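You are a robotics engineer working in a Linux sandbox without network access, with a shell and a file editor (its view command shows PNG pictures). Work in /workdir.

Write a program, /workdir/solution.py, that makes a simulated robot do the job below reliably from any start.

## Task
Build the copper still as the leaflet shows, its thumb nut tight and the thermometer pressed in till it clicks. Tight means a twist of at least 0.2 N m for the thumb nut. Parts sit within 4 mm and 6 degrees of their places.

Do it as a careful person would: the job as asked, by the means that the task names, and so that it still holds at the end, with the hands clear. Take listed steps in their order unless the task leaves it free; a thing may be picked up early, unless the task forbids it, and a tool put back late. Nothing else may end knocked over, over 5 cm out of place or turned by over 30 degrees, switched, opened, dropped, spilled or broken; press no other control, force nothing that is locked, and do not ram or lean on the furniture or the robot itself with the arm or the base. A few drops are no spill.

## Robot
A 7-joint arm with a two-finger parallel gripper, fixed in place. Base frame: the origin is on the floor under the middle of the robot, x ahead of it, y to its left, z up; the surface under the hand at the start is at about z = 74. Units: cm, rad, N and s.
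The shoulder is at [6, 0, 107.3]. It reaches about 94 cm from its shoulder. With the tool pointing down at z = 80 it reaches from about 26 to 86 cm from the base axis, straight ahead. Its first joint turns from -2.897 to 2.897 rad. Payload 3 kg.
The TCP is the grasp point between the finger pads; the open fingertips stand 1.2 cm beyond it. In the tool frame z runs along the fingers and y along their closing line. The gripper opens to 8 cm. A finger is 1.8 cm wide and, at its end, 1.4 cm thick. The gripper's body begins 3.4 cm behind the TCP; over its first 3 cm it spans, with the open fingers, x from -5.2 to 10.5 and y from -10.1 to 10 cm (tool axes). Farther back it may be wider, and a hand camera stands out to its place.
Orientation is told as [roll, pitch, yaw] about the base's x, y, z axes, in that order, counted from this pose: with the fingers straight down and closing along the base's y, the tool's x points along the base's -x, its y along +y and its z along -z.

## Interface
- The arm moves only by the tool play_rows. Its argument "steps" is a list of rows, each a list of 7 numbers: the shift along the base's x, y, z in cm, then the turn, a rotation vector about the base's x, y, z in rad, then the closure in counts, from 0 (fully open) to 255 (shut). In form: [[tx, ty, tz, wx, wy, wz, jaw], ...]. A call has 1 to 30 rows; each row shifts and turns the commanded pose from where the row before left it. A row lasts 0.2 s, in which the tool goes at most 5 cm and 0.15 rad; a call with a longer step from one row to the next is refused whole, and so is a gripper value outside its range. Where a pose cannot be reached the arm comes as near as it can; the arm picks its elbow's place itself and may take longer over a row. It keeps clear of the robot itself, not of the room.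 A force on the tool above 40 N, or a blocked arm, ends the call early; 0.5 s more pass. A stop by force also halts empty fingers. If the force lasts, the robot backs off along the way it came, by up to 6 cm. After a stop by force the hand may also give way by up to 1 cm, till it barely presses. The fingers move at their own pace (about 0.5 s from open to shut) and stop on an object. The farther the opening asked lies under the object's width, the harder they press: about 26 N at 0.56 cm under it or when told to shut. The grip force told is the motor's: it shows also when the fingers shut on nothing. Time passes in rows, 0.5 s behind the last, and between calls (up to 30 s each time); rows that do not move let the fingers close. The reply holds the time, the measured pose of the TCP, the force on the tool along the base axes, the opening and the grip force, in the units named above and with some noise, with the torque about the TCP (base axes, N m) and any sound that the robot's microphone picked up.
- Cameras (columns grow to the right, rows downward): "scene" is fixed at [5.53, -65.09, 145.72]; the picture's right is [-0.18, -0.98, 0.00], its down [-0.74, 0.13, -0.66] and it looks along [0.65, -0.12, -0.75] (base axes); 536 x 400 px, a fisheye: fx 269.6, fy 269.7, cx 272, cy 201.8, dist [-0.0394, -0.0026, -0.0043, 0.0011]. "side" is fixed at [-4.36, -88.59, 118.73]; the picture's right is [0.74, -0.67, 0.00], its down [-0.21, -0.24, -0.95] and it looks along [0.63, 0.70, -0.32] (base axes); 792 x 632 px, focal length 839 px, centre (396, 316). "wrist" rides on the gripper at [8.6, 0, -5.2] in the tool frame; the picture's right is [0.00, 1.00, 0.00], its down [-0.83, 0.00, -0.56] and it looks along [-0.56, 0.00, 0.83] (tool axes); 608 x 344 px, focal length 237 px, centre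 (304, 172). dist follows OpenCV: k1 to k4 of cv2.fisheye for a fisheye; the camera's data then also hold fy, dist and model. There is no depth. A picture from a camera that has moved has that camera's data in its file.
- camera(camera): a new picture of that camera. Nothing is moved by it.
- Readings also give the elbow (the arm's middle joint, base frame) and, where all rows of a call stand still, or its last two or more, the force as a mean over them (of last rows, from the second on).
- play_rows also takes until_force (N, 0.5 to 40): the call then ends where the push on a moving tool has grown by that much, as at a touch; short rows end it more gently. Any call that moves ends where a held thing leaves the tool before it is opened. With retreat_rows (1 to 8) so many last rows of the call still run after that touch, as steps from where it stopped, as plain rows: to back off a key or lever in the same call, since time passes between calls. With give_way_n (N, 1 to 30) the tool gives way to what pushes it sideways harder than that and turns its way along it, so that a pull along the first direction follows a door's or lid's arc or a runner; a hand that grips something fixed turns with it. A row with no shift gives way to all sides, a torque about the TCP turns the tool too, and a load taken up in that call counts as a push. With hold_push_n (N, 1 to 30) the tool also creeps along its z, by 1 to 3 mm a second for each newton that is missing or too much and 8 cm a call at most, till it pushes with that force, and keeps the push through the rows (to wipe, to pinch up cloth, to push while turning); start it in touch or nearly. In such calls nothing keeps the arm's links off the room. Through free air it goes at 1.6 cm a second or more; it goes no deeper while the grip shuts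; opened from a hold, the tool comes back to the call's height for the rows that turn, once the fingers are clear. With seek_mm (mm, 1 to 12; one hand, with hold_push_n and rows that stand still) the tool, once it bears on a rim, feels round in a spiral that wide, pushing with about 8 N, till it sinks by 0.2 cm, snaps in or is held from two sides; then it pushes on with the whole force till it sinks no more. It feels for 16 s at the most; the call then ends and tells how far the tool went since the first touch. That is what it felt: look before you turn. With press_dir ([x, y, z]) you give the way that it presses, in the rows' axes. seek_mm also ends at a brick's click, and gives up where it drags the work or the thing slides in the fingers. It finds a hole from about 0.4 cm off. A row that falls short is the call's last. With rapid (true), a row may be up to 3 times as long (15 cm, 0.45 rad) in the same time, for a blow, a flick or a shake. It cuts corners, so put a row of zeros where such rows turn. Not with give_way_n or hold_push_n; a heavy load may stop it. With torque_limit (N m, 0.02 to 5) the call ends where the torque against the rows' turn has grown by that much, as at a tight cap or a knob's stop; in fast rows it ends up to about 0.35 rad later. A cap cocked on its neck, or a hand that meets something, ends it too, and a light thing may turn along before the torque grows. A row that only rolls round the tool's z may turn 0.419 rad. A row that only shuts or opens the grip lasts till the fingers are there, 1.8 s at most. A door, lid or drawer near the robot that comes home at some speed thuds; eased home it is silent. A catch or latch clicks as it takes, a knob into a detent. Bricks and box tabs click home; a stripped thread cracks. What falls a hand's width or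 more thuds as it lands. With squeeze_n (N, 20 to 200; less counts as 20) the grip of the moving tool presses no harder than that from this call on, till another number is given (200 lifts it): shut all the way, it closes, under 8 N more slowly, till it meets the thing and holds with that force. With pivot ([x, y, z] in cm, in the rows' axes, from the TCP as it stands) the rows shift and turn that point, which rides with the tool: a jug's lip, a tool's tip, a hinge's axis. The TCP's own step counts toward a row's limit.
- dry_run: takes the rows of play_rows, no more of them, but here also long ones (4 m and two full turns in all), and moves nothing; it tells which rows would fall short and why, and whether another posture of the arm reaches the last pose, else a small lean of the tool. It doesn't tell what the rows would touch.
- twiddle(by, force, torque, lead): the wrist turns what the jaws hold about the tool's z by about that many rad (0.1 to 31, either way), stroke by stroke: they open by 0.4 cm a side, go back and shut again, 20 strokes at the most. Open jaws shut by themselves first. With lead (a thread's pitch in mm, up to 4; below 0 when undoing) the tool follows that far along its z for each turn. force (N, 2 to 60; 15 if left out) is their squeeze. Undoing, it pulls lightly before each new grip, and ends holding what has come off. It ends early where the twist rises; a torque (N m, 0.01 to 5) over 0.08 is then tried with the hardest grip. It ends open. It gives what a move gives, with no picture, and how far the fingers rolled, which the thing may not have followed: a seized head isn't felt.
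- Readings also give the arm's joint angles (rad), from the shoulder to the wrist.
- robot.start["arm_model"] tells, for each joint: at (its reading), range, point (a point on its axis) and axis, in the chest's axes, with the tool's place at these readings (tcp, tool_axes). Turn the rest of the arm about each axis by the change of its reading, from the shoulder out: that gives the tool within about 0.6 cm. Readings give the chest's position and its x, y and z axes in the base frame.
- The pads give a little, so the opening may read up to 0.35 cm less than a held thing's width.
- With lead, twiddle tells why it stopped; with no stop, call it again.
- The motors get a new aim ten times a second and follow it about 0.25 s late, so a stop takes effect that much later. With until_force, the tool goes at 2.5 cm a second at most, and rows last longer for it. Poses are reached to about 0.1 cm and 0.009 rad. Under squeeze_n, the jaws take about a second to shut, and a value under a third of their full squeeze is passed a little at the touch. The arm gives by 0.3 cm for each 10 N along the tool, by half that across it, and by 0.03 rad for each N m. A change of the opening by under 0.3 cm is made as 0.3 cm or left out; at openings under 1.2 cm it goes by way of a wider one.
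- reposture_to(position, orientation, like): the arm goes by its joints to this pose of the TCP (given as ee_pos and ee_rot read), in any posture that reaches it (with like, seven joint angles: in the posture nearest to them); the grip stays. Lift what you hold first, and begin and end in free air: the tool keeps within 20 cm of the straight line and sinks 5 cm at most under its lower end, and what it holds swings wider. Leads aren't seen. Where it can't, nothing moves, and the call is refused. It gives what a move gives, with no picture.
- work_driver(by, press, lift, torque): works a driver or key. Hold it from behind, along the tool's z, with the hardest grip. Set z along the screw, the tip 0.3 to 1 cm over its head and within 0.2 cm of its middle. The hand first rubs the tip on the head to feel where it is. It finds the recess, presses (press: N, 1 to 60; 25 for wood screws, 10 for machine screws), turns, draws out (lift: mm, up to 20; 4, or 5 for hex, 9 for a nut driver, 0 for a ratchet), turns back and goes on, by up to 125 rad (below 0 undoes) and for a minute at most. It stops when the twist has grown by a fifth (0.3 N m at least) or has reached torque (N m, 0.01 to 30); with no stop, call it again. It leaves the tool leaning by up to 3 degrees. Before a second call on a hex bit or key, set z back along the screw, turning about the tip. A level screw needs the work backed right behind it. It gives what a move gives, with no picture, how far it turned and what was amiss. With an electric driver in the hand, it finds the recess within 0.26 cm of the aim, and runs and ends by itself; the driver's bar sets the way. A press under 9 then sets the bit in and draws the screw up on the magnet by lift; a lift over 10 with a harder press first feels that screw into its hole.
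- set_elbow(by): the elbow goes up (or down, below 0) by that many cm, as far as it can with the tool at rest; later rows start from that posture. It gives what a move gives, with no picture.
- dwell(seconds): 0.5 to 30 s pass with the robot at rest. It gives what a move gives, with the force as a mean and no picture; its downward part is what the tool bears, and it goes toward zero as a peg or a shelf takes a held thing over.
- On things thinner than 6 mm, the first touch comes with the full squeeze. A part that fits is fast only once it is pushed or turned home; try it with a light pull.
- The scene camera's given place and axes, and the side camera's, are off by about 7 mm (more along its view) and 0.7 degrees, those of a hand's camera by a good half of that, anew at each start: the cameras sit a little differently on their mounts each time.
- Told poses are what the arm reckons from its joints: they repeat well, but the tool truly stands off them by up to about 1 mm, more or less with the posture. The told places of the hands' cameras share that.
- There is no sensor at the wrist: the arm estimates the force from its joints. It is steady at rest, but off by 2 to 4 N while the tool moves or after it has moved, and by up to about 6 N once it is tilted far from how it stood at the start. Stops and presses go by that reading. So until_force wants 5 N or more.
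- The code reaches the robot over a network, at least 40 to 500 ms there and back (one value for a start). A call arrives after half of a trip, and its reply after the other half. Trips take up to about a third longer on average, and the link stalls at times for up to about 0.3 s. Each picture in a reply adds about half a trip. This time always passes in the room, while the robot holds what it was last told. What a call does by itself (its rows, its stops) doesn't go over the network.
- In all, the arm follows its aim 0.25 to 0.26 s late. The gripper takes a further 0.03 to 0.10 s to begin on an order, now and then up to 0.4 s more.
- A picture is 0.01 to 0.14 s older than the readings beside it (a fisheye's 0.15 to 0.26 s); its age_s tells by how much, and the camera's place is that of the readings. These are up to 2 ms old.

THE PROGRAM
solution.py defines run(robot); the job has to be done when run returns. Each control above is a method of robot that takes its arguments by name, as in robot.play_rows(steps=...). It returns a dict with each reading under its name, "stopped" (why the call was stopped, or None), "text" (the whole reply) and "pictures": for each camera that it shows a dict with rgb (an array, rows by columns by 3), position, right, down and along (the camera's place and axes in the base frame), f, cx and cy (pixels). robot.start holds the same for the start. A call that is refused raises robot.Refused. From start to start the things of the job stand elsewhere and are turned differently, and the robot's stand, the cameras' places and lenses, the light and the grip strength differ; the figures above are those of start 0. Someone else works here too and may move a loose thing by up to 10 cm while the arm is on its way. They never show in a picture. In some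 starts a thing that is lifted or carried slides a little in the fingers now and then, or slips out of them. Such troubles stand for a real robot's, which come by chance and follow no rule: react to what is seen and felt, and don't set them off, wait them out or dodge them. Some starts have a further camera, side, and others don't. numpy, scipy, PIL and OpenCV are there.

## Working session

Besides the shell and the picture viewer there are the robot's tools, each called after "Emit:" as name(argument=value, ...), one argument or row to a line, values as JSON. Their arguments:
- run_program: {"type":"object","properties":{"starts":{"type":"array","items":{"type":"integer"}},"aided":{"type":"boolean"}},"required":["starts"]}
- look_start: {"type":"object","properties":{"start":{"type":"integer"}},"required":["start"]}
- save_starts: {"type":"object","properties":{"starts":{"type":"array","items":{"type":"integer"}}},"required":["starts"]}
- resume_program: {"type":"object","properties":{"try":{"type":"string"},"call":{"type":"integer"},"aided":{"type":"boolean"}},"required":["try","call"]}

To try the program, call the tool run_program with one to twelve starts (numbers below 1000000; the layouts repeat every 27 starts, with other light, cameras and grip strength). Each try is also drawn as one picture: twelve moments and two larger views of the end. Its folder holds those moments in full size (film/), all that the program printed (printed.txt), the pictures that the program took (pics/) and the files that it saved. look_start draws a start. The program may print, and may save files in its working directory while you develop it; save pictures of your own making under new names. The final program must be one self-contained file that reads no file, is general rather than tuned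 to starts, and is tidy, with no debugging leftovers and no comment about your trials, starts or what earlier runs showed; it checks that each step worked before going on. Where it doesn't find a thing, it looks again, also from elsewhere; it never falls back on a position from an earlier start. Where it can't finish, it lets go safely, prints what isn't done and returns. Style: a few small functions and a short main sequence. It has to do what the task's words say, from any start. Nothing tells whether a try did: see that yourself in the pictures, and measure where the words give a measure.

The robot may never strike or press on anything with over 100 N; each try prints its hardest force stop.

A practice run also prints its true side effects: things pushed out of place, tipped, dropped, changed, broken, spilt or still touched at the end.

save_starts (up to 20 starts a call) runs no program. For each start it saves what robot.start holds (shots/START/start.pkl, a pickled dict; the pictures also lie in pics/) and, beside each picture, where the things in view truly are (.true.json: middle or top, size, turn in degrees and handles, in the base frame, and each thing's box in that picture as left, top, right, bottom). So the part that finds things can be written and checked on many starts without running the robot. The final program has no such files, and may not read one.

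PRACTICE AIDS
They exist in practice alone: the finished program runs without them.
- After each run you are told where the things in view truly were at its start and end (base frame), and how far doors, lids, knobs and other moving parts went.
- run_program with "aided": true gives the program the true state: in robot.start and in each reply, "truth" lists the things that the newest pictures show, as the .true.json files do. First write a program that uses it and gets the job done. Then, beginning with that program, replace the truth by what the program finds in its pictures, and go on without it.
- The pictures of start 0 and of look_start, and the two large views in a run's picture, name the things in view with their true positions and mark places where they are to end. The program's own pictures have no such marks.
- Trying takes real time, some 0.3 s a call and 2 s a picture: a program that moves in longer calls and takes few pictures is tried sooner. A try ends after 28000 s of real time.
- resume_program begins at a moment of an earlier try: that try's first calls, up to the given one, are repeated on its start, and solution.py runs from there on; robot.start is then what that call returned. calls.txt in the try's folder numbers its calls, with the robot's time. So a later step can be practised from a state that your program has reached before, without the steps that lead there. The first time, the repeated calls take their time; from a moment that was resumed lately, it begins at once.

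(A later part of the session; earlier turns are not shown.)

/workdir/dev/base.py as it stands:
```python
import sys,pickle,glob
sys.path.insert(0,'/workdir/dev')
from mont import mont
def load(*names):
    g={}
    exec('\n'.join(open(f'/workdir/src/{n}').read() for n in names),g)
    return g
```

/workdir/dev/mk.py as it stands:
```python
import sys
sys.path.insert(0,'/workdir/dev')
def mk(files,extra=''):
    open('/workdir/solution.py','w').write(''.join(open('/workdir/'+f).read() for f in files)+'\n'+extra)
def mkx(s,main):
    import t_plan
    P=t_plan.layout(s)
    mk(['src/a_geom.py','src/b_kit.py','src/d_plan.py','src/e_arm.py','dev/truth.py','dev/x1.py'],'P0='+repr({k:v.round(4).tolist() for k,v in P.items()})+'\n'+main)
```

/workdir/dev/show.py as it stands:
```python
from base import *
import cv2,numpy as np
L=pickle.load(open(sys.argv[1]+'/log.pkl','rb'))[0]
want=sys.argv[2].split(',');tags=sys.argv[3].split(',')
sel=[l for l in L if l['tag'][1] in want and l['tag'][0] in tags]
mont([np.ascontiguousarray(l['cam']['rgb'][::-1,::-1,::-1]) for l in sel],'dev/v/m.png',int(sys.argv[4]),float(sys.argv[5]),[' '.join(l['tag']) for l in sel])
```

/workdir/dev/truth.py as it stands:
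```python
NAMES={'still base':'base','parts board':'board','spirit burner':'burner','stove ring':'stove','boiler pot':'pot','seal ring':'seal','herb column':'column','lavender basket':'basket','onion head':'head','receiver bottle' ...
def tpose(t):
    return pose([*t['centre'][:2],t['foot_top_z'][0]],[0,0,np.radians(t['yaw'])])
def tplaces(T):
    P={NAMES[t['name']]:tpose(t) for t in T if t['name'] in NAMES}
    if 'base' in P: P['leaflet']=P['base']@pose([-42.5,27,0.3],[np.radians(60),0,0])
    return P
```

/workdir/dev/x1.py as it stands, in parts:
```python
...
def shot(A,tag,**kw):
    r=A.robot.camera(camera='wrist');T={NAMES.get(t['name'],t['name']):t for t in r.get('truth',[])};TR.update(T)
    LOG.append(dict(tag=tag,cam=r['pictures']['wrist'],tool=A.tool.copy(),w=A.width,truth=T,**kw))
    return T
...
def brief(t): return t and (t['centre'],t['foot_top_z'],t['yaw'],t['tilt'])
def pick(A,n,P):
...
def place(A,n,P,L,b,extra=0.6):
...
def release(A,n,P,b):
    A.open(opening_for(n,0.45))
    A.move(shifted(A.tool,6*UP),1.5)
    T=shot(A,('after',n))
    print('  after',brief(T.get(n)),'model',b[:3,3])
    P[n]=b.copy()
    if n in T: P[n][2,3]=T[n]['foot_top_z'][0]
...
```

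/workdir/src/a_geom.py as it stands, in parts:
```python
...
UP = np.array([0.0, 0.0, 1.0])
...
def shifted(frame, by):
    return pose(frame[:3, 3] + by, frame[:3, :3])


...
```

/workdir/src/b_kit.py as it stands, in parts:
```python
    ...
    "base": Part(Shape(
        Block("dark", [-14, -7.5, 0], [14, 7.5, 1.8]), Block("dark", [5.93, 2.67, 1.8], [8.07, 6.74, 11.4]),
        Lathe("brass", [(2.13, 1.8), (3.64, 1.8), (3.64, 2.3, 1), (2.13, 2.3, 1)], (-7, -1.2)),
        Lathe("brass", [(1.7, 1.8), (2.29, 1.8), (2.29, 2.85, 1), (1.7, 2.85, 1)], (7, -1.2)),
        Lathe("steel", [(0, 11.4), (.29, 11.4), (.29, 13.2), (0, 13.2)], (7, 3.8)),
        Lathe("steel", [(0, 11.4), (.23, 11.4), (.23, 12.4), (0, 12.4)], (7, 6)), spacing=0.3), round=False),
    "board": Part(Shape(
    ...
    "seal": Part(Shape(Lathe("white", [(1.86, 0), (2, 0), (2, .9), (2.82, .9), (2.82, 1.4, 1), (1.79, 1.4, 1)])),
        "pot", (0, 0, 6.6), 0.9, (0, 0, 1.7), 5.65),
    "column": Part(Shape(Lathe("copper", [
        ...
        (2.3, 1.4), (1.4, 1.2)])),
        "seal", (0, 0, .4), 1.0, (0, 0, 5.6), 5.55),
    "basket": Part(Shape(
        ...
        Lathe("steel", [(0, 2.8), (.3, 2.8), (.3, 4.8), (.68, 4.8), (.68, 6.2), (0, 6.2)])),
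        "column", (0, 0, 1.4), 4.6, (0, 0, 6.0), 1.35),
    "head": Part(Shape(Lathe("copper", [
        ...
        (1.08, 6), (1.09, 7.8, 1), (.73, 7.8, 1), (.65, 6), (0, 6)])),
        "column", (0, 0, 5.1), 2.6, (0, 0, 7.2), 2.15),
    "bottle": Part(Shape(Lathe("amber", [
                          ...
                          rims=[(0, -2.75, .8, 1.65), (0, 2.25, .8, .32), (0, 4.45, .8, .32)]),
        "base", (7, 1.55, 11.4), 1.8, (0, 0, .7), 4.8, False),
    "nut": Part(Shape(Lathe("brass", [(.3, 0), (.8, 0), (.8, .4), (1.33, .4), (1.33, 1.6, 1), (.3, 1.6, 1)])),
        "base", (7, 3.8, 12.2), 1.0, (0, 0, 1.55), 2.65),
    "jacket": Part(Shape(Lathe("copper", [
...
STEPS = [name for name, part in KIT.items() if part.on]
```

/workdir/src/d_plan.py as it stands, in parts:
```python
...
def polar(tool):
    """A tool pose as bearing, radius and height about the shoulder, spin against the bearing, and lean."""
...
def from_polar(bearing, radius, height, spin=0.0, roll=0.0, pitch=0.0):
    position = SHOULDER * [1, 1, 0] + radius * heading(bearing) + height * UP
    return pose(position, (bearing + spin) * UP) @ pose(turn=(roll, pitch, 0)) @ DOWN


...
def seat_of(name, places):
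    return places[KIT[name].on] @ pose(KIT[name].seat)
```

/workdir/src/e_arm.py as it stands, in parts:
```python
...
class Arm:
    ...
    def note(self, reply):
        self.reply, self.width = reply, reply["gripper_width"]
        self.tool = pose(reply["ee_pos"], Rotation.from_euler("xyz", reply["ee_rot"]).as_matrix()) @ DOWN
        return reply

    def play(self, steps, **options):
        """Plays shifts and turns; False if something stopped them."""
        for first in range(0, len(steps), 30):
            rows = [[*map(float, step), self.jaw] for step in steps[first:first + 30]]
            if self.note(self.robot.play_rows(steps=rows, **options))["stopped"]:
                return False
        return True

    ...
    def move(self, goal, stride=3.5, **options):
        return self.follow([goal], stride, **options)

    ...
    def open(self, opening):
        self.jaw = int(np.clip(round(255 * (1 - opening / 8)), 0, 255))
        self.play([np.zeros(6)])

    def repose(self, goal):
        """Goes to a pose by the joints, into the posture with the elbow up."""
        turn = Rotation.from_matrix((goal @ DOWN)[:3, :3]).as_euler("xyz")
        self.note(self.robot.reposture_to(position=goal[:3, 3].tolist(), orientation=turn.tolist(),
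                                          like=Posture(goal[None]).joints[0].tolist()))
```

View /workdir/dev/v/m.png

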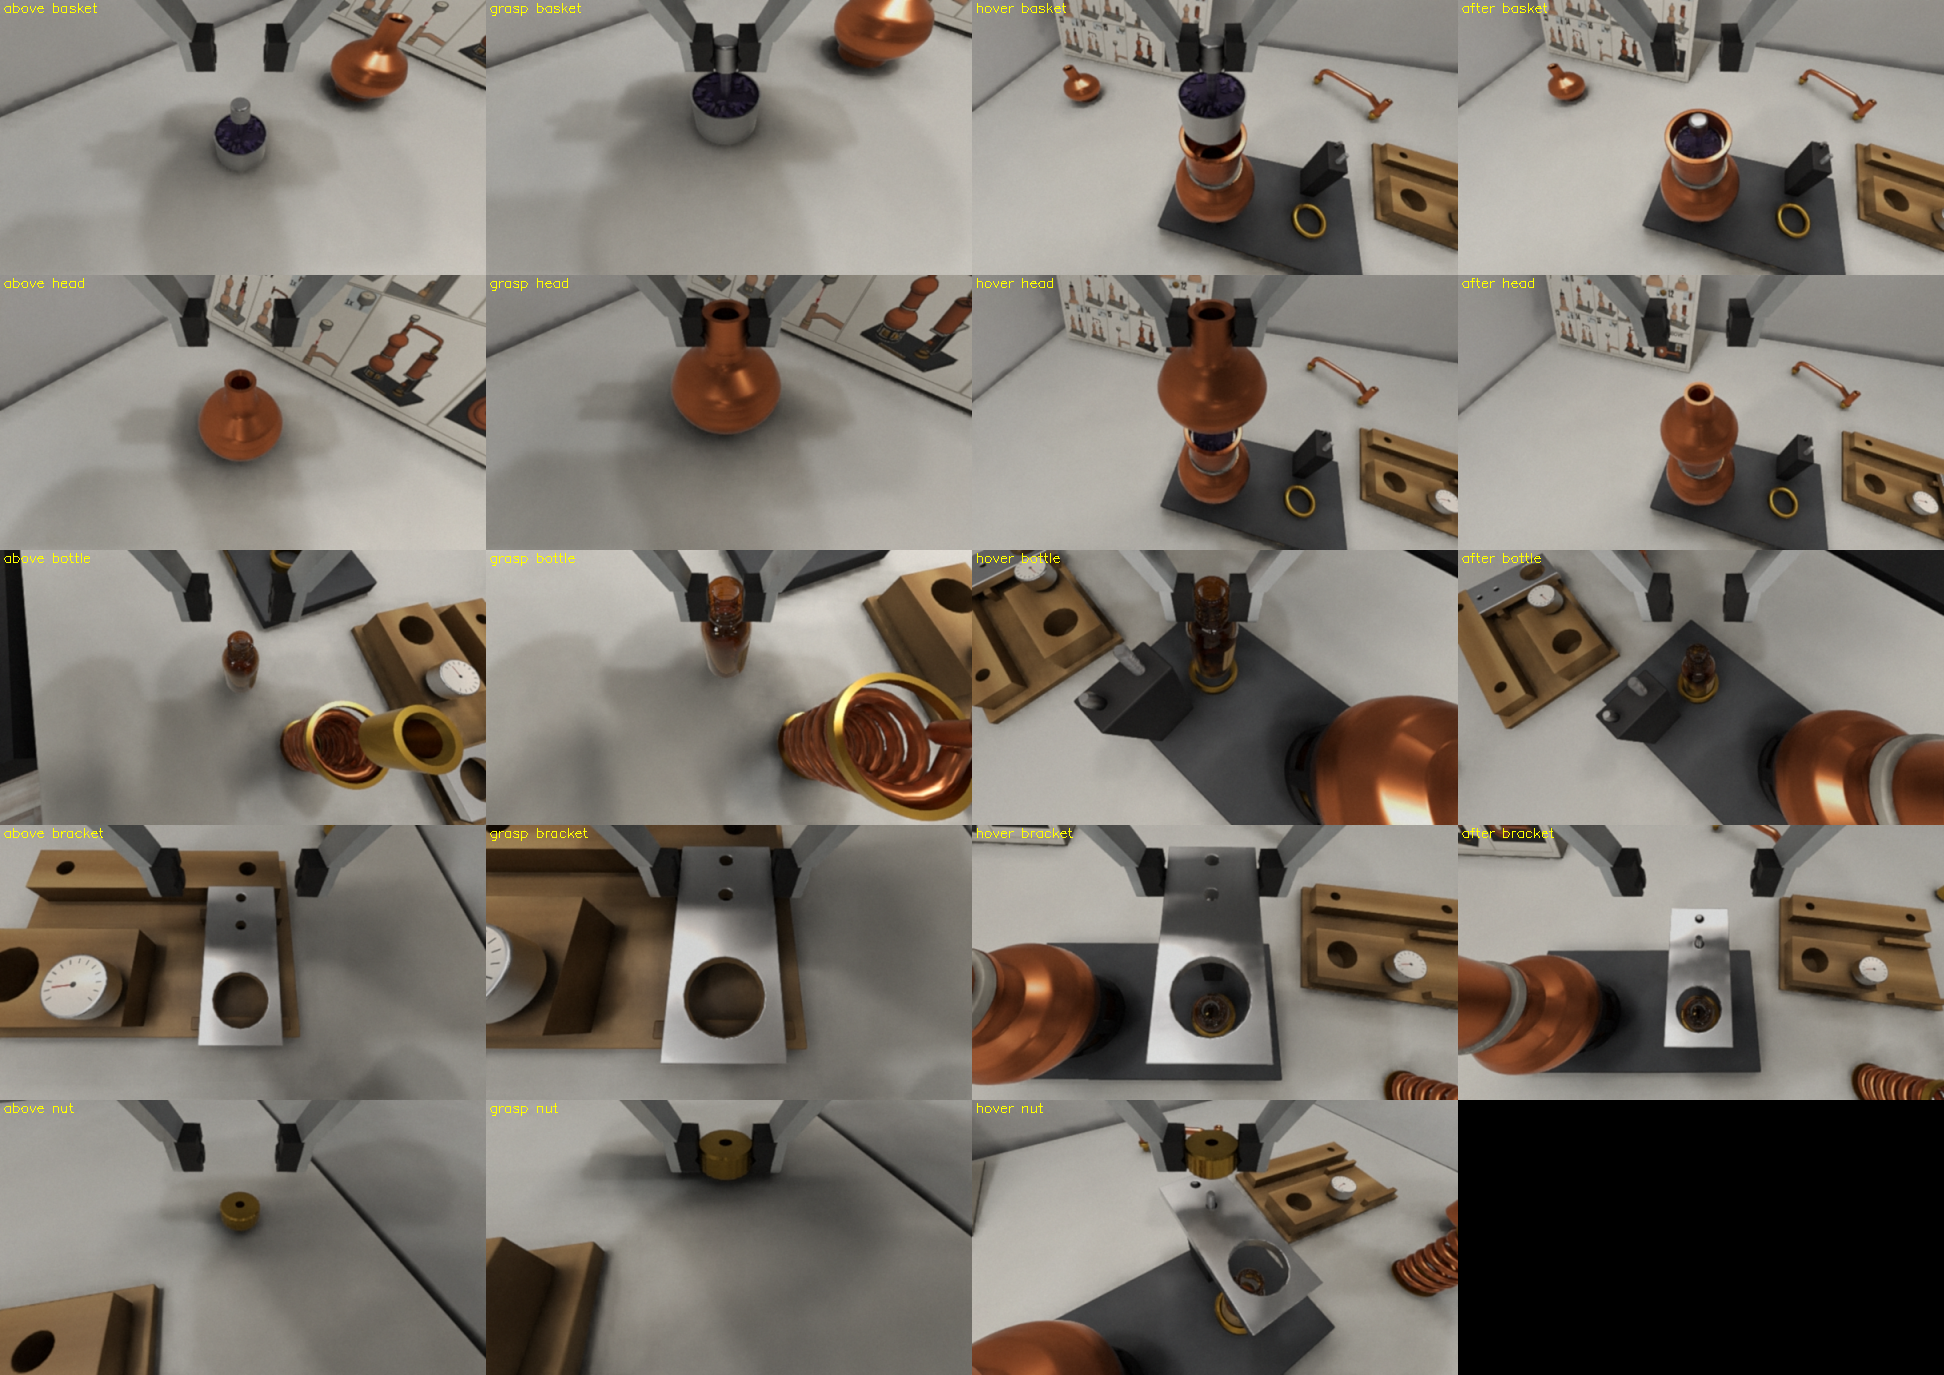

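```bash
cd /workdir; cat > dev/spy.py <<'EOF'
import pickle as _pickle, time as _time
class Spy:
    def __init__(s,robot):
        s._r=robot; s.start=robot.start; s.Refused=robot.Refused; s.log=[('start',{},robot.start)]
    def __getattr__(s,name):
        f=getattr(s._r,name)
        def call(**kw):
            r=f(**kw); s.log.append((name,kw,r))
            if r.get('stopped') and 'until_force' not in kw and 'torque_limit' not in kw: print('  [call',len(s.log)-1,name,'stopped:',r['stopped'],']')
            return r
        return call
EOF
python - <<'EOF'
import sys; sys.path.insert(0,'dev')
from mk import *
mkx(13,'''
def main(A,P):
    A.jaw=255
    print(A.tool[:3,3],polar(A.tool),A.reply['joint angles'])
    r=A.note(A.robot.twiddle(by=1.0,lead=1.0,torque=0.3)); print(r['text']); print(polar(A.tool))
    print(brief(shot(A,('nut','a')).get('nut')))
    r=A.note(A.robot.twiddle(by=6.0,lead=1.0,torque=0.3)); print(r['text']); print(polar(A.tool))
    print(brief(shot(A,('nut','a')).get('nut')))
    r=A.note(A.robot.twiddle(by=31.0,lead=1.0,torque=0.3)); print(r['text']); print(polar(A.tool))
    T=shot(A,('nut','a'));print(T.get('nut'),brief(T.get('bracket')))
''')
EOF
```

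```text
(no output)
```

Emit:
resume_program(
  try="007_start13",
  call=238,
  aided=true,
)

```text
start 13: the program ran to its end; ended at 398 s after 6 calls; force stops 1, the hardest at 45 N; side effects: none; picture: runs/008_start13/film.png
truly, at the start (base frame, cm): spirit burner middle [59.7, 23.3, 75.7], turned 130.0 degrees; stove ring middle [71.8, 7.2, 76.5], turned -75.0 degrees; boiler pot middle [63.0, 33.5, 77.7], turned -85.0 degrees; seal ring middle [35.8, 28.6, 74.7], turned 8.0 degrees; herb column middle [35.2, 19.4, 77.0], turned -169.0 degrees; lavender basket middle [50.5, 49.6, 77.1], turned -60.0 degrees; onion head middle [66.1, 47.0, 77.9], turned 121.0 degrees; receiver bottle middle [39.2, -13.6, 77.9], turned 107.0 degrees; cooler bracket middle [56.4, -30.3, 76.4], turned -98.0 degrees; cooler jacket middle [43.1, -34.7, 79.9], turned 176.0 degrees; cooling coil middle [42.4, -22.3, 80.6], turned -65.0 degrees; swan neck middle [79.9, -10.4, 76.7], turned 52.0 degrees; thumb nut middle [69.1, -41.7, 74.8], turned 166.0 degrees; thermometer middle [55.2, -22.0, 77.7], turned -98.0 degrees; still base middle [51.5, 5.0, 80.6], turned -90.0 degrees; parts board middle [59.7, -24.2, 75.7], turned -98.0 degrees
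truly, at the end (base frame, cm): spirit burner middle [50.4, 11.9, 77.5], turned 46.0 degrees; stove ring middle [50.3, 12.0, 78.3], turned -49.0 degrees; boiler pot middle [50.4, 11.9, 83.9], turned -101.0 degrees; seal ring middle [50.3, 11.9, 87.6], turned -24.0 degrees; herb column middle [50.3, 12.0, 90.1], turned -152.0 degrees; lavender basket middle [50.3, 12.0, 91.8], turned -92.0 degrees; onion head middle [50.3, 12.0, 95.8], turned 97.0 degrees; receiver bottle middle [50.2, -1.9, 79.7], turned -99.0 degrees; cooler bracket middle [53.0, -2.0, 85.6], turned -90.0 degrees; cooler jacket middle [43.1, -34.7, 79.9], turned 176.0 degrees; cooling coil middle [42.4, -22.3, 80.6], turned -65.0 degrees; swan neck middle [79.9, -10.4, 76.7], turned 52.0 degrees; thumb nut middle [55.3, -2.0, 87.1], turned -69.0 degrees; thermometer middle [55.2, -22.0, 77.7], turned -98.0 degrees; still base middle [51.5, 5.0, 80.6], turned -90.0 degrees; parts board middle [59.7, -24.2, 75.7], turned -98.0 degrees
[55.31 -2.02 88.23] [-0.04 49.35 88.23 -0.52 -0.   -0.01] [2.025, -0.332, -2.101, 2.403, -0.518, 0.621, 0.894]
clock: 309.9
ee_pos: [55.29, -2.01, 88.24]
ee_rot: [0.002, -0.007, -1.567]
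contact_force: [0.3, 1.6, 0.4]
mean force: [0.1, 1.44, 0.64]
torque: [-0.37, -0.05, 0.12]
gripper_width: 4.14
finger_force: 0.1
joint angles: [2.014, -0.34, -2.093, 2.4, -0.524, 0.632, 1.901]
elbow: [18.69, -10.01, 135.69]
chest position: [-0.01, -0.01, 107.31]
chest axes: [[1.0, 0.0, 0.0], [0.0, 1.0, 0.0], [0.0, 0.0, 1.0]]
stops so far: 1, the hardest at 45 N
fingers rolled: 0.995
strokes: 1
[-0.04 49.33 88.24 -1.53  0.   -0.01]
([55.3, -2.0, 87.5], [86.7, 88.3], 95.0, 0)
clock: 337.8
ee_pos: [55.3, -2.02, 88.18]
ee_rot: [-0.004, -0.01, -1.285]
contact_force: [0.8, -0.1, 1.2]
mean force: [0.74, -0.09, 1.24]
torque: [-0.07, 0.02, 0.06]
gripper_width: 4.14
finger_force: 0.1
joint angles: [1.97, -0.379, -2.047, 2.391, -0.588, 0.656, 1.663]
elbow: [18.7, -11.21, 135.3]
chest position: [-0.01, -0.01, 107.31]
chest axes: [[1.0, 0.0, 0.0], [0.0, 1.0, 0.0], [0.0, 0.0, 1.0]]
stops so far: 1, the hardest at 45 N
fingers rolled: 6.004
strokes: 3
[-0.04 49.34 88.18 -1.24 -0.   -0.01]
([55.3, -2.0, 87.4], [86.6, 88.2], 112.0, 0)
clock: 397.7
ee_pos: [55.31, -2.04, 87.97]
ee_rot: [-0.009, -0.003, -1.466]
contact_force: [1.2, 1.3, 1.5]
mean force: [1.07, 1.17, 1.45]
torque: [-0.24, 0.07, 0.06]
gripper_width: 4.17
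finger_force: 0.0
joint angles: [1.998, -0.372, -2.077, 2.389, -0.56, 0.651, 1.82]
elbow: [18.9, -10.79, 135.3]
chest position: [-0.01, -0.01, 107.31]
chest axes: [[1.0, 0.0, 0.0], [0.0, 1.0, 0.0], [0.0, 0.0, 1.0]]
stops so far: 1, the hardest at 45 N
fingers rolled: 15.882
strokes: 6
[-0.04 49.35 87.97 -1.42 -0.01 -0.  ]
{'name': 'thumb nut', 'centre': [55.3, -2.0, 87.1], 'size': [2.7, 2.7, 1.6], 'yaw': -69.0, 'tilt': 0, 'foot_top_z': [86.3, 87.9]} ([53.0, -2.0, 85.6], [84.9, 86.4], -90.0, 4)
```

```bash
cd /workdir; python - <<'EOF'
import sys; sys.path.insert(0,'dev')
from mk import *
mkx(13,'''
def main(A,P):
    for k in range(4):
        r=A.note(A.robot.twiddle(by=8.0,lead=1.0,torque=0.3)); print(r['text'].split('stops so far')[1],r['stopped'],r['torque'],r['contact_force']); print(polar(A.tool))
        T=shot(A,('nut','a'));print(brief(T.get('nut')),brief(T.get('bracket')))
        if r['stopped']: print(r['text'],r.keys());break
''')
EOF
tail -7 runs/008_start13/calls.txt
```

```text
238 304.0 s play_rows
239 309.9 s twiddle
240 310.1 s camera
241 337.8 s twiddle
242 337.9 s camera
243 397.7 s twiddle
244 397.9 s camera
```

Emit:
resume_program(
  try="008_start13",
  call=243,
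  aided=true,
)

```text
start 13: the program ran to its end; ended at 528 s after 8 calls; force stops 0; side effects: none; picture: runs/009_start13/film.png
truly, at the start (base frame, cm): spirit burner middle [59.7, 23.3, 75.7], turned 130.0 degrees; stove ring middle [71.8, 7.2, 76.5], turned -75.0 degrees; boiler pot middle [63.0, 33.5, 77.7], turned -85.0 degrees; seal ring middle [35.8, 28.6, 74.7], turned 8.0 degrees; herb column middle [35.2, 19.4, 77.0], turned -169.0 degrees; lavender basket middle [50.5, 49.6, 77.1], turned -60.0 degrees; onion head middle [66.1, 47.0, 77.9], turned 121.0 degrees; receiver bottle middle [39.2, -13.6, 77.9], turned 107.0 degrees; cooler bracket middle [56.4, -30.3, 76.4], turned -98.0 degrees; cooler jacket middle [43.1, -34.7, 79.9], turned 176.0 degrees; cooling coil middle [42.4, -22.3, 80.6], turned -65.0 degrees; swan neck middle [79.9, -10.4, 76.7], turned 52.0 degrees; thumb nut middle [69.1, -41.7, 74.8], turned 166.0 degrees; thermometer middle [55.2, -22.0, 77.7], turned -98.0 degrees; still base middle [51.5, 5.0, 80.6], turned -90.0 degrees; parts board middle [59.7, -24.2, 75.7], turned -98.0 degrees
truly, at the end (base frame, cm): spirit burner middle [50.4, 11.9, 77.5], turned 46.0 degrees; stove ring middle [50.3, 12.0, 78.3], turned -49.0 degrees; boiler pot middle [50.4, 11.9, 83.9], turned -101.0 degrees; seal ring middle [50.3, 11.9, 87.6], turned -24.0 degrees; herb column middle [50.3, 12.0, 90.1], turned -152.0 degrees; onion head middle [50.3, 12.0, 95.8], turned 97.0 degrees; receiver bottle middle [50.2, -1.9, 79.7], turned -99.0 degrees; cooler bracket middle [53.1, -2.0, 85.7], turned -91.0 degrees; cooler jacket middle [43.1, -34.7, 79.9], turned 176.0 degrees; cooling coil middle [42.4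, -22.3, 80.6], turned -65.0 degrees; swan neck middle [79.9, -10.4, 76.7], turned 52.0 degrees; thumb nut middle [55.3, -2.0, 86.9], turned 140.0 degrees; thermometer middle [55.2, -22.0, 77.7], turned -98.0 degrees; still base middle [51.5, 5.0, 80.6], turned -90.0 degrees; parts board middle [59.7, -24.2, 75.7], turned -98.0 degrees
: 1, the hardest at 45 N
fingers rolled: 7.994
strokes: 4 None [-0.26, 0.07, -0.03] [1.2, 0.2, 0.3]
[-0.04 49.33 87.85 -0.01  0.    0.01]
([55.3, -2.0, 87.0], [86.2, 87.8], -167.0, 0) ([53.0, -2.0, 85.6], [84.9, 86.3], -90.0, 3)
: 1, the hardest at 45 N
fingers rolled: 7.994
strokes: 5 None [-0.14, 0.0, 0.05] [0.1, 0.5, 0.1]
[-0.04 49.36 87.79 -1.06  0.    0.01]
([55.3, -2.0, 86.9], [86.1, 87.7], 142.0, 0) ([53.1, -2.0, 85.7], [85.3, 86.1], -91.0, 0)
: 1, the hardest at 45 N
fingers rolled: 7.994
strokes: 4 None [-0.35, 0.07, 0.02] [0.9, 1.1, 1.1]
[-0.04 49.33 87.74  0.38 -0.   -0.01]
([55.3, -2.0, 86.9], [86.1, 87.7], 140.0, 0) ([53.1, -2.0, 85.7], [85.3, 86.1], -91.0, 0)
: 1, the hardest at 45 N
fingers rolled: 0.297
strokes: 2
stopped: the twist at the wrist rose to the torque asked for the twist at the wrist rose to the torque asked for [-0.26, 0.02, -0.04] [0.6, -0.1, 0.5]
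[-0.04 49.27 87.72  0.05  0.   -0.01]
([55.3, -2.0, 86.9], [86.1, 87.7], 140.0, 0) ([53.1, -2.0, 85.7], [85.3, 86.1], -91.0, 0)
clock: 527.8
ee_pos: [55.23, -2.03, 87.72]
ee_rot: [0.002, -0.01, 0.009]
contact_force: [0.6, -0.1, 0.5]
mean force: [0.37, -0.07, 0.56]
torque: [-0.26, 0.02, -0.04]
gripper_width: 4.09
finger_force: 0.1
joint angles: [1.813, -0.569, -1.901, 2.374, -0.841, 0.745, 0.531]
elbow: [18.22, -16.81, 132.49]
chest position: [-0.01, -0.01, 107.31]
chest axes: [[1.0, 0.0, 0.0], [0.0, 1.0, 0.0], [0.0, 0.0, 1.0]]
stops so far: 1, the hardest at 45 N
fingers rolled: 0.297
strokes: 2
stopped: the twist at the wrist rose to the torque asked for dict_keys(['stopped', 'text', 'clock', 'ee_pos', 'ee_rot', 'contact_force', 'mean force', 'torque', 'gripper_width', 'finger_force', 'joint angles', 'elbow', 'chest position', 'chest axes', 'stops so far', 'fingers rolled', 'strokes', 'truth', 'pictures'])
```

```bash
cd /workdir; tail -9 runs/009_start13/calls.txt; python - <<'EOF'
import sys; sys.path.insert(0,'dev')
from mk import *
mkx(13,'''
def roll(A,by,step,**kw):
    n=int(np.ceil(abs(by)/step)); z=A.tool[:3,2]
    return A.play([np.r_[0,0,0,z*by/n]]*n,**kw)
def main(A,P):
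    def say(t): print(t,'%.1f'%A.reply['clock'],polar(A.tool)[2:4],A.reply['torque'][2],A.reply['contact_force'],A.width,A.reply['finger_force'],A.reply['stopped'])
    A.jaw=int(255*(1-3.6/8))
    say('s')
    for k in range(3):
        roll(A,polar(A.tool)[3]-2.9,0.4); say('back')
        A.open(0); say('shut')
        roll(A,2.1,0.4,torque_limit=0.25); say('turn')
        A.open(3.6); say('open')
        A.move(shifted(A.tool,-0.033*UP))
    T=shot(A,('nut','a'));print(brief(T.get('nut')),brief(T.get('bracket')))
    roll(A,polar(A.tool)[3]-2.9,0.4); A.open(0); say('shut')
    roll(A,0.6,0.1,torque_limit=0.25);say('t')
    for k in range(22):
        roll(A,0.03,0.03);say('t')
        if abs(A.reply['torque'][2])>0.7: break
    T=shot(A,('nut','a'));print(brief(T.get('nut')),brief(T.get('bracket')))
    A.open(3.6); say('open')
''')
EOF
```

```text
243 397.7 s twiddle
244 435.1 s twiddle
245 435.3 s camera
246 475.2 s twiddle
247 475.3 s camera
248 515.0 s twiddle
249 515.2 s camera
250 527.8 s twiddle
251 528.0 s camera
```

Emit:
resume_program(
  try="009_start13",
  call=244,
  aided=true,
)

```text
start 13: the program ran to its end; ended at 482 s after 43 calls; force stops 0; side effects: none; picture: runs/010_start13/film.png
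truly, at the start (base frame, cm): spirit burner middle [59.7, 23.3, 75.7], turned 130.0 degrees; stove ring middle [71.8, 7.2, 76.5], turned -75.0 degrees; boiler pot middle [63.0, 33.5, 77.7], turned -85.0 degrees; seal ring middle [35.8, 28.6, 74.7], turned 8.0 degrees; herb column middle [35.2, 19.4, 77.0], turned -169.0 degrees; lavender basket middle [50.5, 49.6, 77.1], turned -60.0 degrees; onion head middle [66.1, 47.0, 77.9], turned 121.0 degrees; receiver bottle middle [39.2, -13.6, 77.9], turned 107.0 degrees; cooler bracket middle [56.4, -30.3, 76.4], turned -98.0 degrees; cooler jacket middle [43.1, -34.7, 79.9], turned 176.0 degrees; cooling coil middle [42.4, -22.3, 80.6], turned -65.0 degrees; swan neck middle [79.9, -10.4, 76.7], turned 52.0 degrees; thumb nut middle [69.1, -41.7, 74.8], turned 166.0 degrees; thermometer middle [55.2, -22.0, 77.7], turned -98.0 degrees; still base middle [51.5, 5.0, 80.6], turned -90.0 degrees; parts board middle [59.7, -24.2, 75.7], turned -98.0 degrees
truly, at the end (base frame, cm): spirit burner middle [50.4, 11.9, 77.5], turned 46.0 degrees; stove ring middle [50.4, 12.0, 78.3], turned -49.0 degrees; boiler pot middle [50.4, 11.9, 83.9], turned -101.0 degrees; seal ring middle [50.3, 11.9, 87.6], turned -24.0 degrees; herb column middle [50.3, 12.0, 90.1], turned -152.0 degrees; onion head middle [50.3, 12.0, 95.8], turned 97.0 degrees; receiver bottle middle [50.2, -1.9, 79.7], turned -99.0 degrees; cooler bracket middle [53.1, -2.0, 85.7], turned -91.0 degrees; cooler jacket middle [43.1, -34.7, 79.9], turned 176.0 degrees; cooling coil middle [42.4, -22.3, 80.6], turned -65.0 degrees; swan neck middle [79.9, -10.4, 76.7], turned 52.0 degrees; thumb nut middle [55.3, -2.0, 86.9], turned 140.0 degrees; thermometer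 middle [55.2, -22.0, 77.7], turned -98.0 degrees; still base middle [51.5, 5.0, 80.6], turned -90.0 degrees; parts board middle [59.7, -24.2, 75.7], turned -98.0 degrees
s 435.1 [87.83 -0.01] -0.03 [1.2, 0.2, 0.3] 4.09 0.1 None
back 437.4 [87.86  2.91] 0.06 [-0.2, 0.2, 1.5] 3.58 0.1 None
shut 438.5 [87.85  2.9 ] 0.11 [-0.7, -1.1, 2.0] 2.63 39.3 None
turn 440.4 [87.82  0.8 ] 0.02 [0.3, 1.9, 1.1] 2.63 39.0 None
open 441.4 [87.82  0.8 ] 0.02 [0.7, 2.9, 1.0] 3.61 0.2 None
back 444.1 [87.86  2.91] -0.02 [0.1, -1.4, 1.1] 3.61 0.2 None
shut 445.2 [87.84  2.9 ] -0.03 [0.2, -0.6, 0.9] 2.63 38.6 None
turn 447.9 [87.81  0.8 ] -0.04 [0.0, -0.2, 1.0] 2.63 38.9 None
open 449.0 [87.81  0.8 ] -0.02 [0.5, 1.1, 0.3] 3.61 0.1 None
back 451.7 [87.8   2.91] -0.03 [2.0, 0.7, 1.5] 3.61 0.1 None
shut 452.8 [87.8  2.9] -0.04 [1.1, -0.1, 1.9] 2.63 38.7 None
turn 455.0 [87.78  0.8 ] -0.13 [0.3, -1.3, 1.3] 2.63 38.8 None
open 456.1 [87.78  0.8 ] -0.05 [0.3, -0.1, 1.4] 3.61 0.0 None
([55.3, -2.0, 86.9], [86.1, 87.7], -169.0, 0) ([53.1, -2.0, 85.7], [85.3, 86.1], -90.0, 0)
shut 460.1 [87.84  2.9 ] 0.12 [-0.8, -0.4, 1.7] 2.6 39.3 None
t 462.0 [87.83  2.3 ] -0.07 [-0.8, -1.1, -0.1] 2.6 39.7 None
t 462.9 [87.83  2.28] -0.03 [-0.2, -2.4, 0.9] 2.6 38.5 None
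t 463.7 [87.83  2.24] 0.07 [-0.5, -3.3, 1.9] 2.6 38.9 None
t 464.6 [87.83  2.22] -0.01 [-0.8, -2.1, 1.4] 2.6 38.8 None
t 465.4 [87.83  2.18] 0.13 [1.4, -0.9, 0.9] 2.63 39.5 None
t 466.3 [87.83  2.16] 0.14 [1.0, -2.0, -0.4] 2.63 39.0 None
t 467.2 [87.82  2.13] 0.15 [-0.4, -3.2, 2.0] 2.63 38.9 None
t 468.1 [87.82  2.1 ] 0.2 [-0.2, -1.7, 1.3] 2.63 39.1 None
t 468.9 [87.82  2.07] 0.28 [0.8, 1.5, 1.3] 2.63 38.8 None
t 469.8 [87.82  2.04] 0.17 [-0.8, -0.3, 2.2] 2.63 38.7 None
t 470.6 [87.82  2.01] 0.17 [1.8, 1.2, 0.8] 2.63 38.5 None
t 471.5 [87.83  1.98] 0.06 [0.4, 0.8, 0.7] 2.6 38.6 None
t 472.4 [87.82  1.94] 0.02 [-0.2, 0.6, 0.0] 2.6 39.1 None
t 473.2 [87.82  1.92] 0.02 [0.6, 0.3, -0.5] 2.6 38.9 None
t 474.1 [87.82  1.88] 0.0 [1.3, 1.0, 1.0] 2.58 39.0 None
t 475.0 [87.82  1.85] -0.06 [1.3, -0.1, 1.4] 2.58 39.0 None
t 475.9 [87.82  1.83] 0.07 [0.4, 1.3, 0.8] 2.55 39.1 None
t 476.7 [87.82  1.8 ] 0.17 [-0.3, 0.6, 1.2] 2.55 39.4 None
t 477.6 [87.82  1.77] 0.16 [0.8, 0.9, 0.0] 2.55 39.1 None
t 478.5 [87.82  1.74] 0.34 [0.3, -2.1, 0.4] 2.55 38.3 None
t 479.3 [87.82  1.71] 0.29 [1.0, 0.0, -0.3] 2.55 39.4 None
t 480.2 [87.81  1.68] 0.34 [0.9, -0.4, 0.4] 2.55 39.3 None
t 481.0 [87.81  1.65] 0.4 [1.9, 0.3, 0.3] 2.55 39.1 None
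([55.3, -2.0, 86.9], [86.1, 87.7], 140.0, 0) ([53.1, -2.0, 85.7], [85.3, 86.1], -91.0, 0)
open 482.3 [87.81  1.64] 0.02 [0.3, -0.2, 0.9] 3.56 0.3 None
```

```bash
cd /workdir; python - <<'EOF'
import sys; sys.path.insert(0,'dev')
s=open('src/b_kit.py').read()
for a,b in [('"pot", (0, 0, 6.6), 0.9, (0, 0, 1.7), 5.65','"pot", (0, 0, 6.7), 0.8, (0, 2.3, 1.75), 1.05'),('"seal", (0, 0, .4), 1.0','"seal", (0, 0, .2), 1.2'),
 ('"column", (0, 0, 1.4), 4.6','"column", (0, 0, 1.6), 4.4'),('"column", (0, 0, 5.1), 2.6','"column", (0, 0, 4.8), 3.0'),('(7, 1.55, 11.4)','(7, 1.55, 11.3)'),('(7, 3.8, 12.2), 1.0','(7, 3.8, 12.1), 1.1'),('[8.07, 6.74, 11.4]','[8.07, 6.74, 11.3]'),('(0, 11.4), (.29, 11.4)','(0, 11.3), (.29, 11.3)'),('(0, 11.4), (.23, 11.4)','(0, 11.3), (.23, 11.3)')]:
    assert a in s,a; s=s.replace(a,b)
open('src/b_kit.py','w').write(s)
from mk import *
mkx(13,'''
def main(A,P):
    A.jaw=int(255*(1-3.6/8))
    for n in STEPS[:10]: P[n]=seat_of(n,P)
    A.move(shifted(A.tool,22*UP))
    A.repose(from_polar(-0.3,50,112)); print(A.reply['joint angles'])
    for n in STEPS[10:]:
        L,b=pick(A,n,P)
        place(A,n,P,L,b,1.5)
        if n=='thermometer':
            for k in range(8):
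                A.move(shifted(A.tool,-0.12*UP)); print(A.tool[2,3],A.reply['contact_force'],[x for x in A.reply['text'].split('\\n') if 'sound' in x or 'click' in x or 'hear' in x])
                if A.reply['contact_force'][2]>28: break
        release(A,n,P,b)
    A.move(shifted(A.tool,6*UP));shot(A,('after','end'))
    print({n:brief(t) for n,t in TR.items()})
''')
EOF
tail -2 runs/010_start13/calls.txt
```

```text
286 481.2 s camera
287 482.3 s play_rows
```

Emit:
resume_program(
  try="010_start13",
  call=287,
  aided=true,
)

```text
start 13: the program ran to its end; ended at 626 s after 106 calls; force stops 0; side effects: none; picture: runs/011_start13/film.png
truly, at the start (base frame, cm): spirit burner middle [59.7, 23.3, 75.7], turned 130.0 degrees; stove ring middle [71.8, 7.2, 76.5], turned -75.0 degrees; boiler pot middle [63.0, 33.5, 77.7], turned -85.0 degrees; seal ring middle [35.8, 28.6, 74.7], turned 8.0 degrees; herb column middle [35.2, 19.4, 77.0], turned -169.0 degrees; lavender basket middle [50.5, 49.6, 77.1], turned -60.0 degrees; onion head middle [66.1, 47.0, 77.9], turned 121.0 degrees; receiver bottle middle [39.2, -13.6, 77.9], turned 107.0 degrees; cooler bracket middle [56.4, -30.3, 76.4], turned -98.0 degrees; cooler jacket middle [43.1, -34.7, 79.9], turned 176.0 degrees; cooling coil middle [42.4, -22.3, 80.6], turned -65.0 degrees; swan neck middle [79.9, -10.4, 76.7], turned 52.0 degrees; thumb nut middle [69.1, -41.7, 74.8], turned 166.0 degrees; thermometer middle [55.2, -22.0, 77.7], turned -98.0 degrees; still base middle [51.5, 5.0, 80.6], turned -90.0 degrees; parts board middle [59.7, -24.2, 75.7], turned -98.0 degrees
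truly, at the end (base frame, cm): spirit burner middle [50.4, 11.9, 77.5], turned 46.0 degrees; stove ring middle [50.4, 12.0, 78.3], turned -49.0 degrees; boiler pot middle [50.4, 11.9, 83.9], turned -101.0 degrees; seal ring middle [50.3, 11.9, 87.6], turned -24.0 degrees; herb column middle [50.3, 12.0, 90.1], turned -152.0 degrees; onion head middle [50.4, 12.0, 95.8], turned 97.0 degrees; receiver bottle middle [50.2, -1.9, 79.7], turned -99.0 degrees; cooler bracket middle [53.1, -2.0, 85.7], turned -91.0 degrees; cooler jacket middle [50.3, -2.0, 89.8], turned -98.0 degrees; cooling coil middle [50.3, -2.1, 93.2], turned -37.0 degrees; swan neck middle [50.3, 4.9, 101.1], turned -90.0 degrees; thumb nut middle [55.3, -2.0, 86.9], turned 140.0 degrees; thermometer middle [50.3, 11.9, 104.6], turned -29.0 degrees; still base middle [51.5, 5.0, 80.6], turned -90.0 degrees
.281, -0.175, -0.017, 2.142, -0.005, 1.176, 0.003]
jacket cost 0.1 w 5.71 39.5 q [ 0.24  0.01 -0.23 -0.    0.12  0.   -0.09]
  hover err [ 0.04 -0.06 -0.03] 0 5.71 [0.8, 1.2, -1.1]
  stop True dz [0.05 0.05 0.22] [1.3, -0.4, 0.9] rce: [1.3, -0.4, 0.9]|torque: [-0.18, 0.02, -0.01]|gripper_width: 5.71|finger_force: 38.5|
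  after ([50.3, -2.0, 89.8], [83.9, 95.7], -98.0, 0) model [50.3 -2.  83.7]
coil cost 0.1 w 2.18 39.1 q [ 0.16  0.   -0.15 -0.    0.02 -0.   -0.01]
  hover err [-0.01 -0.05 -0.03] 0 2.18 [1.0, 0.8, -1.6]
  stop True dz [-0.01  0.02 -0.11] [0.5, -0.3, 0.9] orce: [0.5, -0.3, 0.9]|torque: [-0.13, 0.04, 0.14]|gripper_width: 2.18|finger_force: 38.7|
  after ([50.3, -2.1, 93.2], [86.6, 99.7], -36.0, 0) model [50.3 -2.  86.7]
neck cost 0.6 w 1.09 39.0 q [-0.06  0.    0.09  0.   -0.1   0.    0.05]
  hover err [ 0.06 -0.03 -0.07] 1 1.09 [-0.3, -0.1, 2.4]
  stop True dz [ 0.07 -0.   -0.21] [-0.1, 1.7, 1.4] orce: [-0.1, 1.7, 1.4]|torque: [-0.28, -0.05, 0.1]|gripper_width: 1.09|finger_force: 39.2|
  after ([50.3, 4.9, 101.1], [98.4, 103.8], -90.0, 0) model [50.3  5.  98.6]
thermometer cost 1.0 w 3.05 38.7 q [ 0.18  0.01 -0.16 -0.    0.18  0.01 -0.13]
  hover err [-0.03 -0.08 -0.03] 1 3.05 [0.5, -0.1, 0.4]
  stop True dz [ 0.04 -0.04  1.12] [0.2, 2.1, 4.5] force: [0.2, 2.1, 4.5]|torque: [-0.41, 0.01, 0.04]|gripper_width: 3.05|finger_force: 39.3|
106.43 [0.2, 2.2, 5.2] []
106.4 [-0.2, 1.9, 7.0] []
106.33 [-0.4, 1.9, 7.9] []
106.1 [-0.5, 0.6, 6.7] []
106.08 [-1.0, 0.5, 8.4] []
106.05 [-0.2, 0.8, 8.9] []
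106.01 [-2.1, 1.0, 10.5] []
105.98 [-2.3, 1.0, 12.3] []
  after ([50.3, 11.9, 104.6], [103.1, 106.1], -29.0, 0) model [ 50.3  12.  102.4]
{'burner': ([50.4, 11.9, 77.5], [75.8, 79.1], 46.0, 0), 'stove': ([50.4, 12.0, 78.3], [75.8, 80.8], -49.0, 0), 'pot': ([50.4, 11.9, 83.9], [80.2, 87.7], -101.0, 0), 'seal': ([50.3, 11.9, 87.6], [86.9, 88.3], -24.0, 0), 'column': ([50.3, 12.0, 90.1], [87.1, 93.1], -152.0, 0), 'head': ([50.4, 12.0, 95.8], [91.9, 99.7], 97.0, 0), 'bottle': ([50.2, -1.9, 79.7], [75.8, 83.7], -99.0, 0), 'bracket': ([53.1, -2.0, 85.7], [85.3, 86.1], -91.0, 0), 'jacket': ([50.3, -2.0, 89.8], [83.9, 95.7], -98.0, 0), 'coil': ([50.3, -2.1, 93.2], [86.6, 99.7], -37.0, 0), 'neck': ([50.3, 4.9, 101.1], [98.4, 103.8], -90.0, 0), 'nut': ([55.3, -2.0, 86.9], [86.1, 87.7], 140.0, 0), 'thermometer': ([50.3, 11.9, 104.6], [103.1, 106.1], -29.0, 0), 'board': ([59.7, -24.2, 75.7], [74.0, 77.4], -98.0, 0), 'base': ([51.5, 5.0, 80.6], [74.0, 87.2], -90.0, 0)}
```

```bash
cd /workdir; python dev/show.py runs/011_start13 jacket,coil,neck,thermometer,end above,grasp,hover,after 4 0.8; tail -16 runs/011_start13/calls.txt
```

```text
378 611.4 s play_rows
379 611.5 s camera
380 613.6 s play_rows
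381 614.4 s play_rows
382 615.3 s play_rows
383 616.1 s play_rows
384 617.0 s play_rows
385 617.9 s play_rows
386 618.9 s play_rows
387 619.7 s play_rows
388 620.6 s play_rows
389 622.7 s play_rows
390 624.4 s play_rows
391 624.5 s camera
392 625.7 s play_rows
393 625.8 s camera
```

View /workdir/dev/v/m.png

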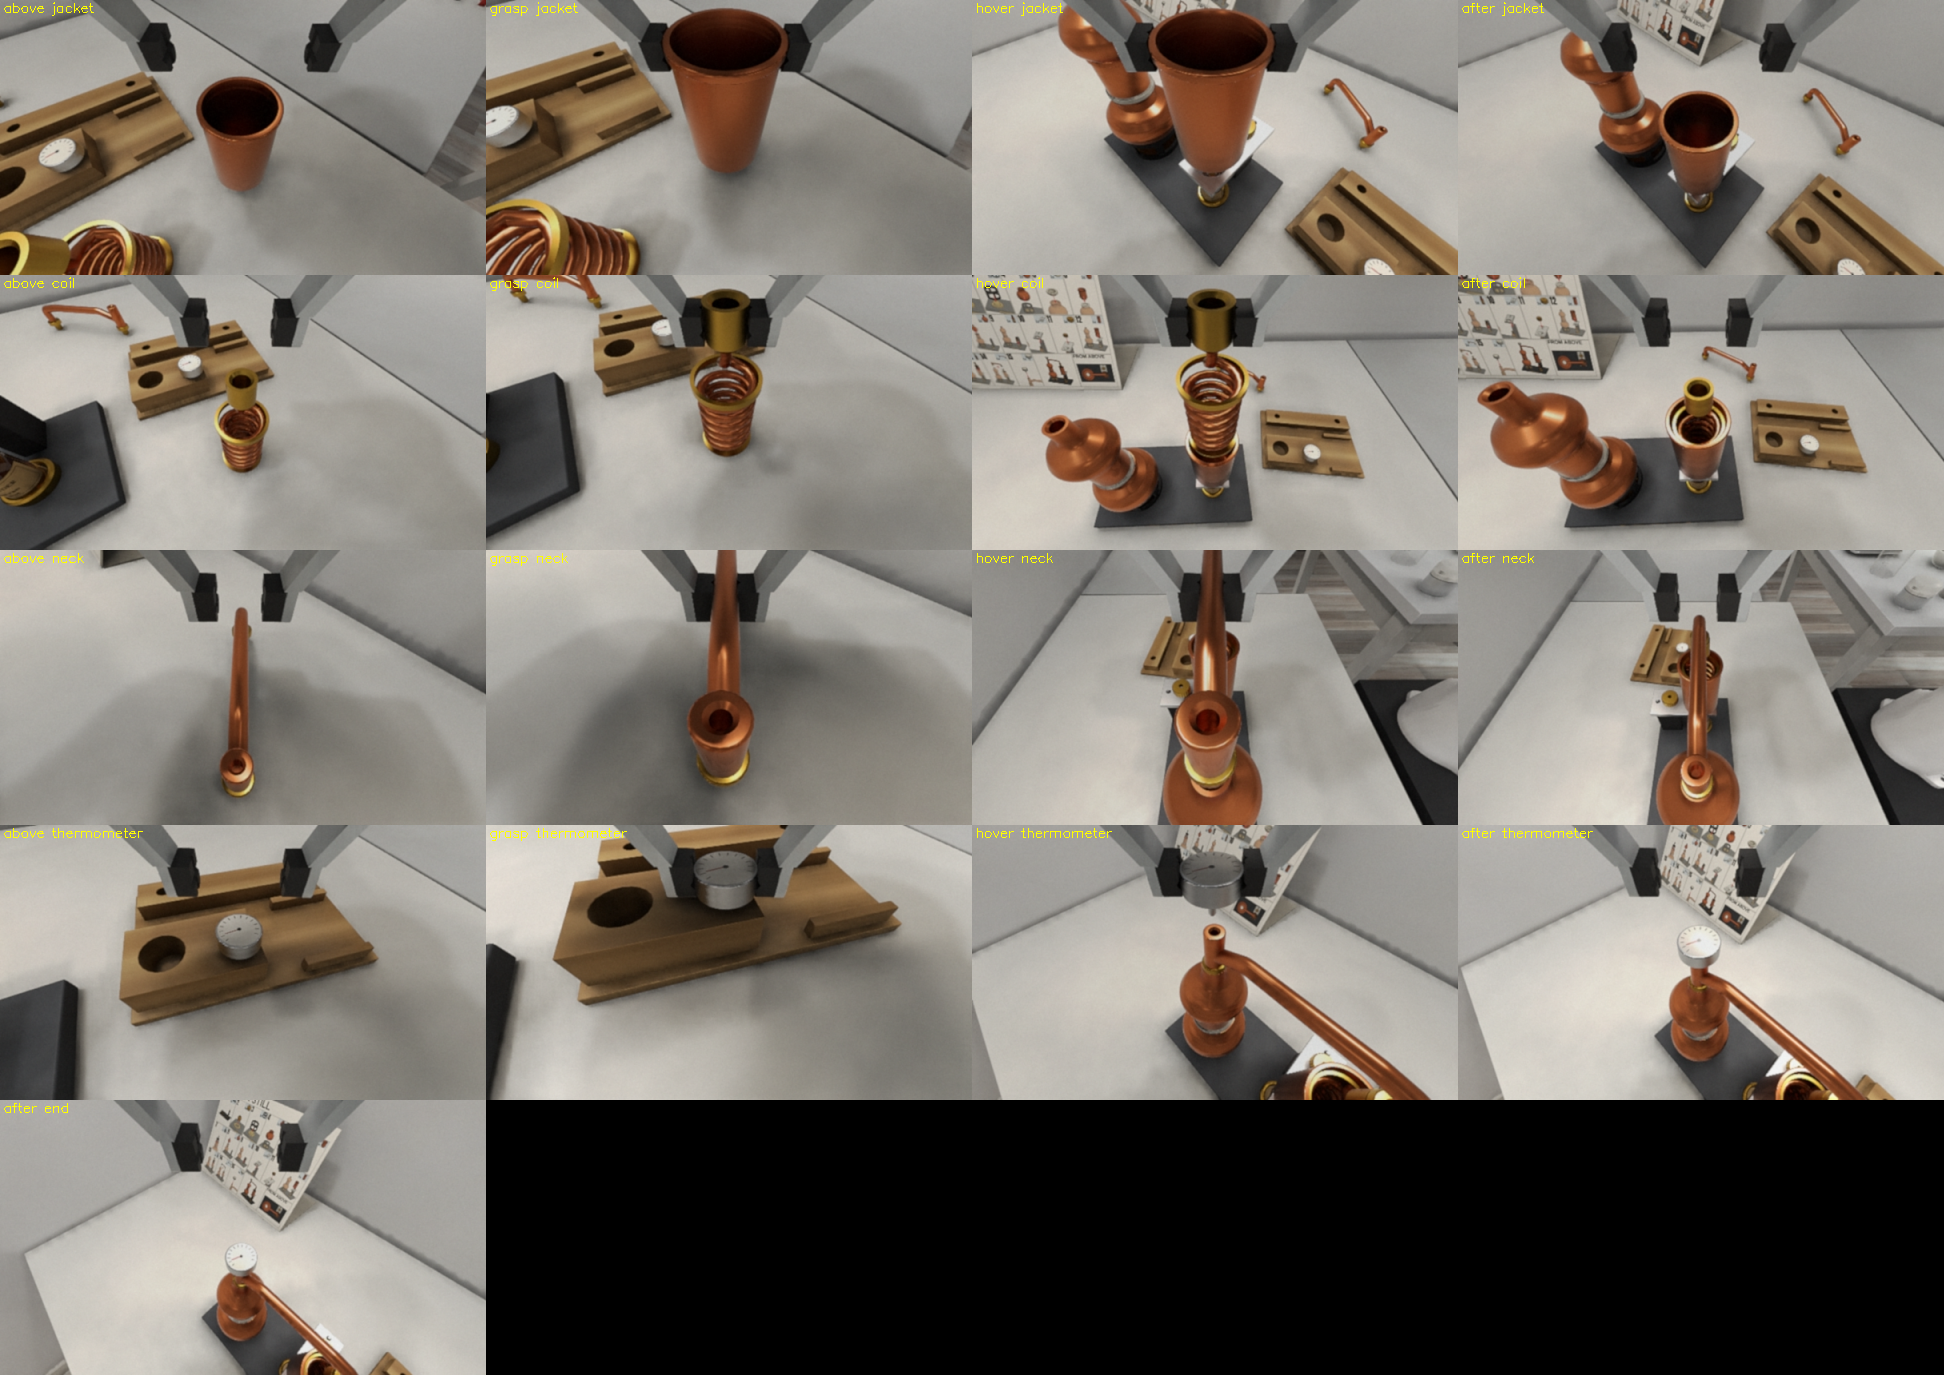

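```bash
cd /workdir; python - <<'EOF'
import sys; sys.path.insert(0,'dev')
from mk import *
mkx(13,'''
def main(A,P):
    A.jaw=255
    known=set(A.reply)
    for k in range(20):
        A.move(shifted(A.tool,-0.12*UP)); print(A.tool[2,3],A.reply['contact_force'],{k:v for k,v in A.reply.items() if k not in known and k not in('truth',)},A.reply['text'].split('chest axes')[1][52:].replace('\\n','|'))
        if A.reply['contact_force'][2]>28: break
    A.open(4.2);A.move(shifted(A.tool,6*UP));T=shot(A,('after','end'))
    print(T['thermometer'])
''')
EOF
```

```text
(no output)
```

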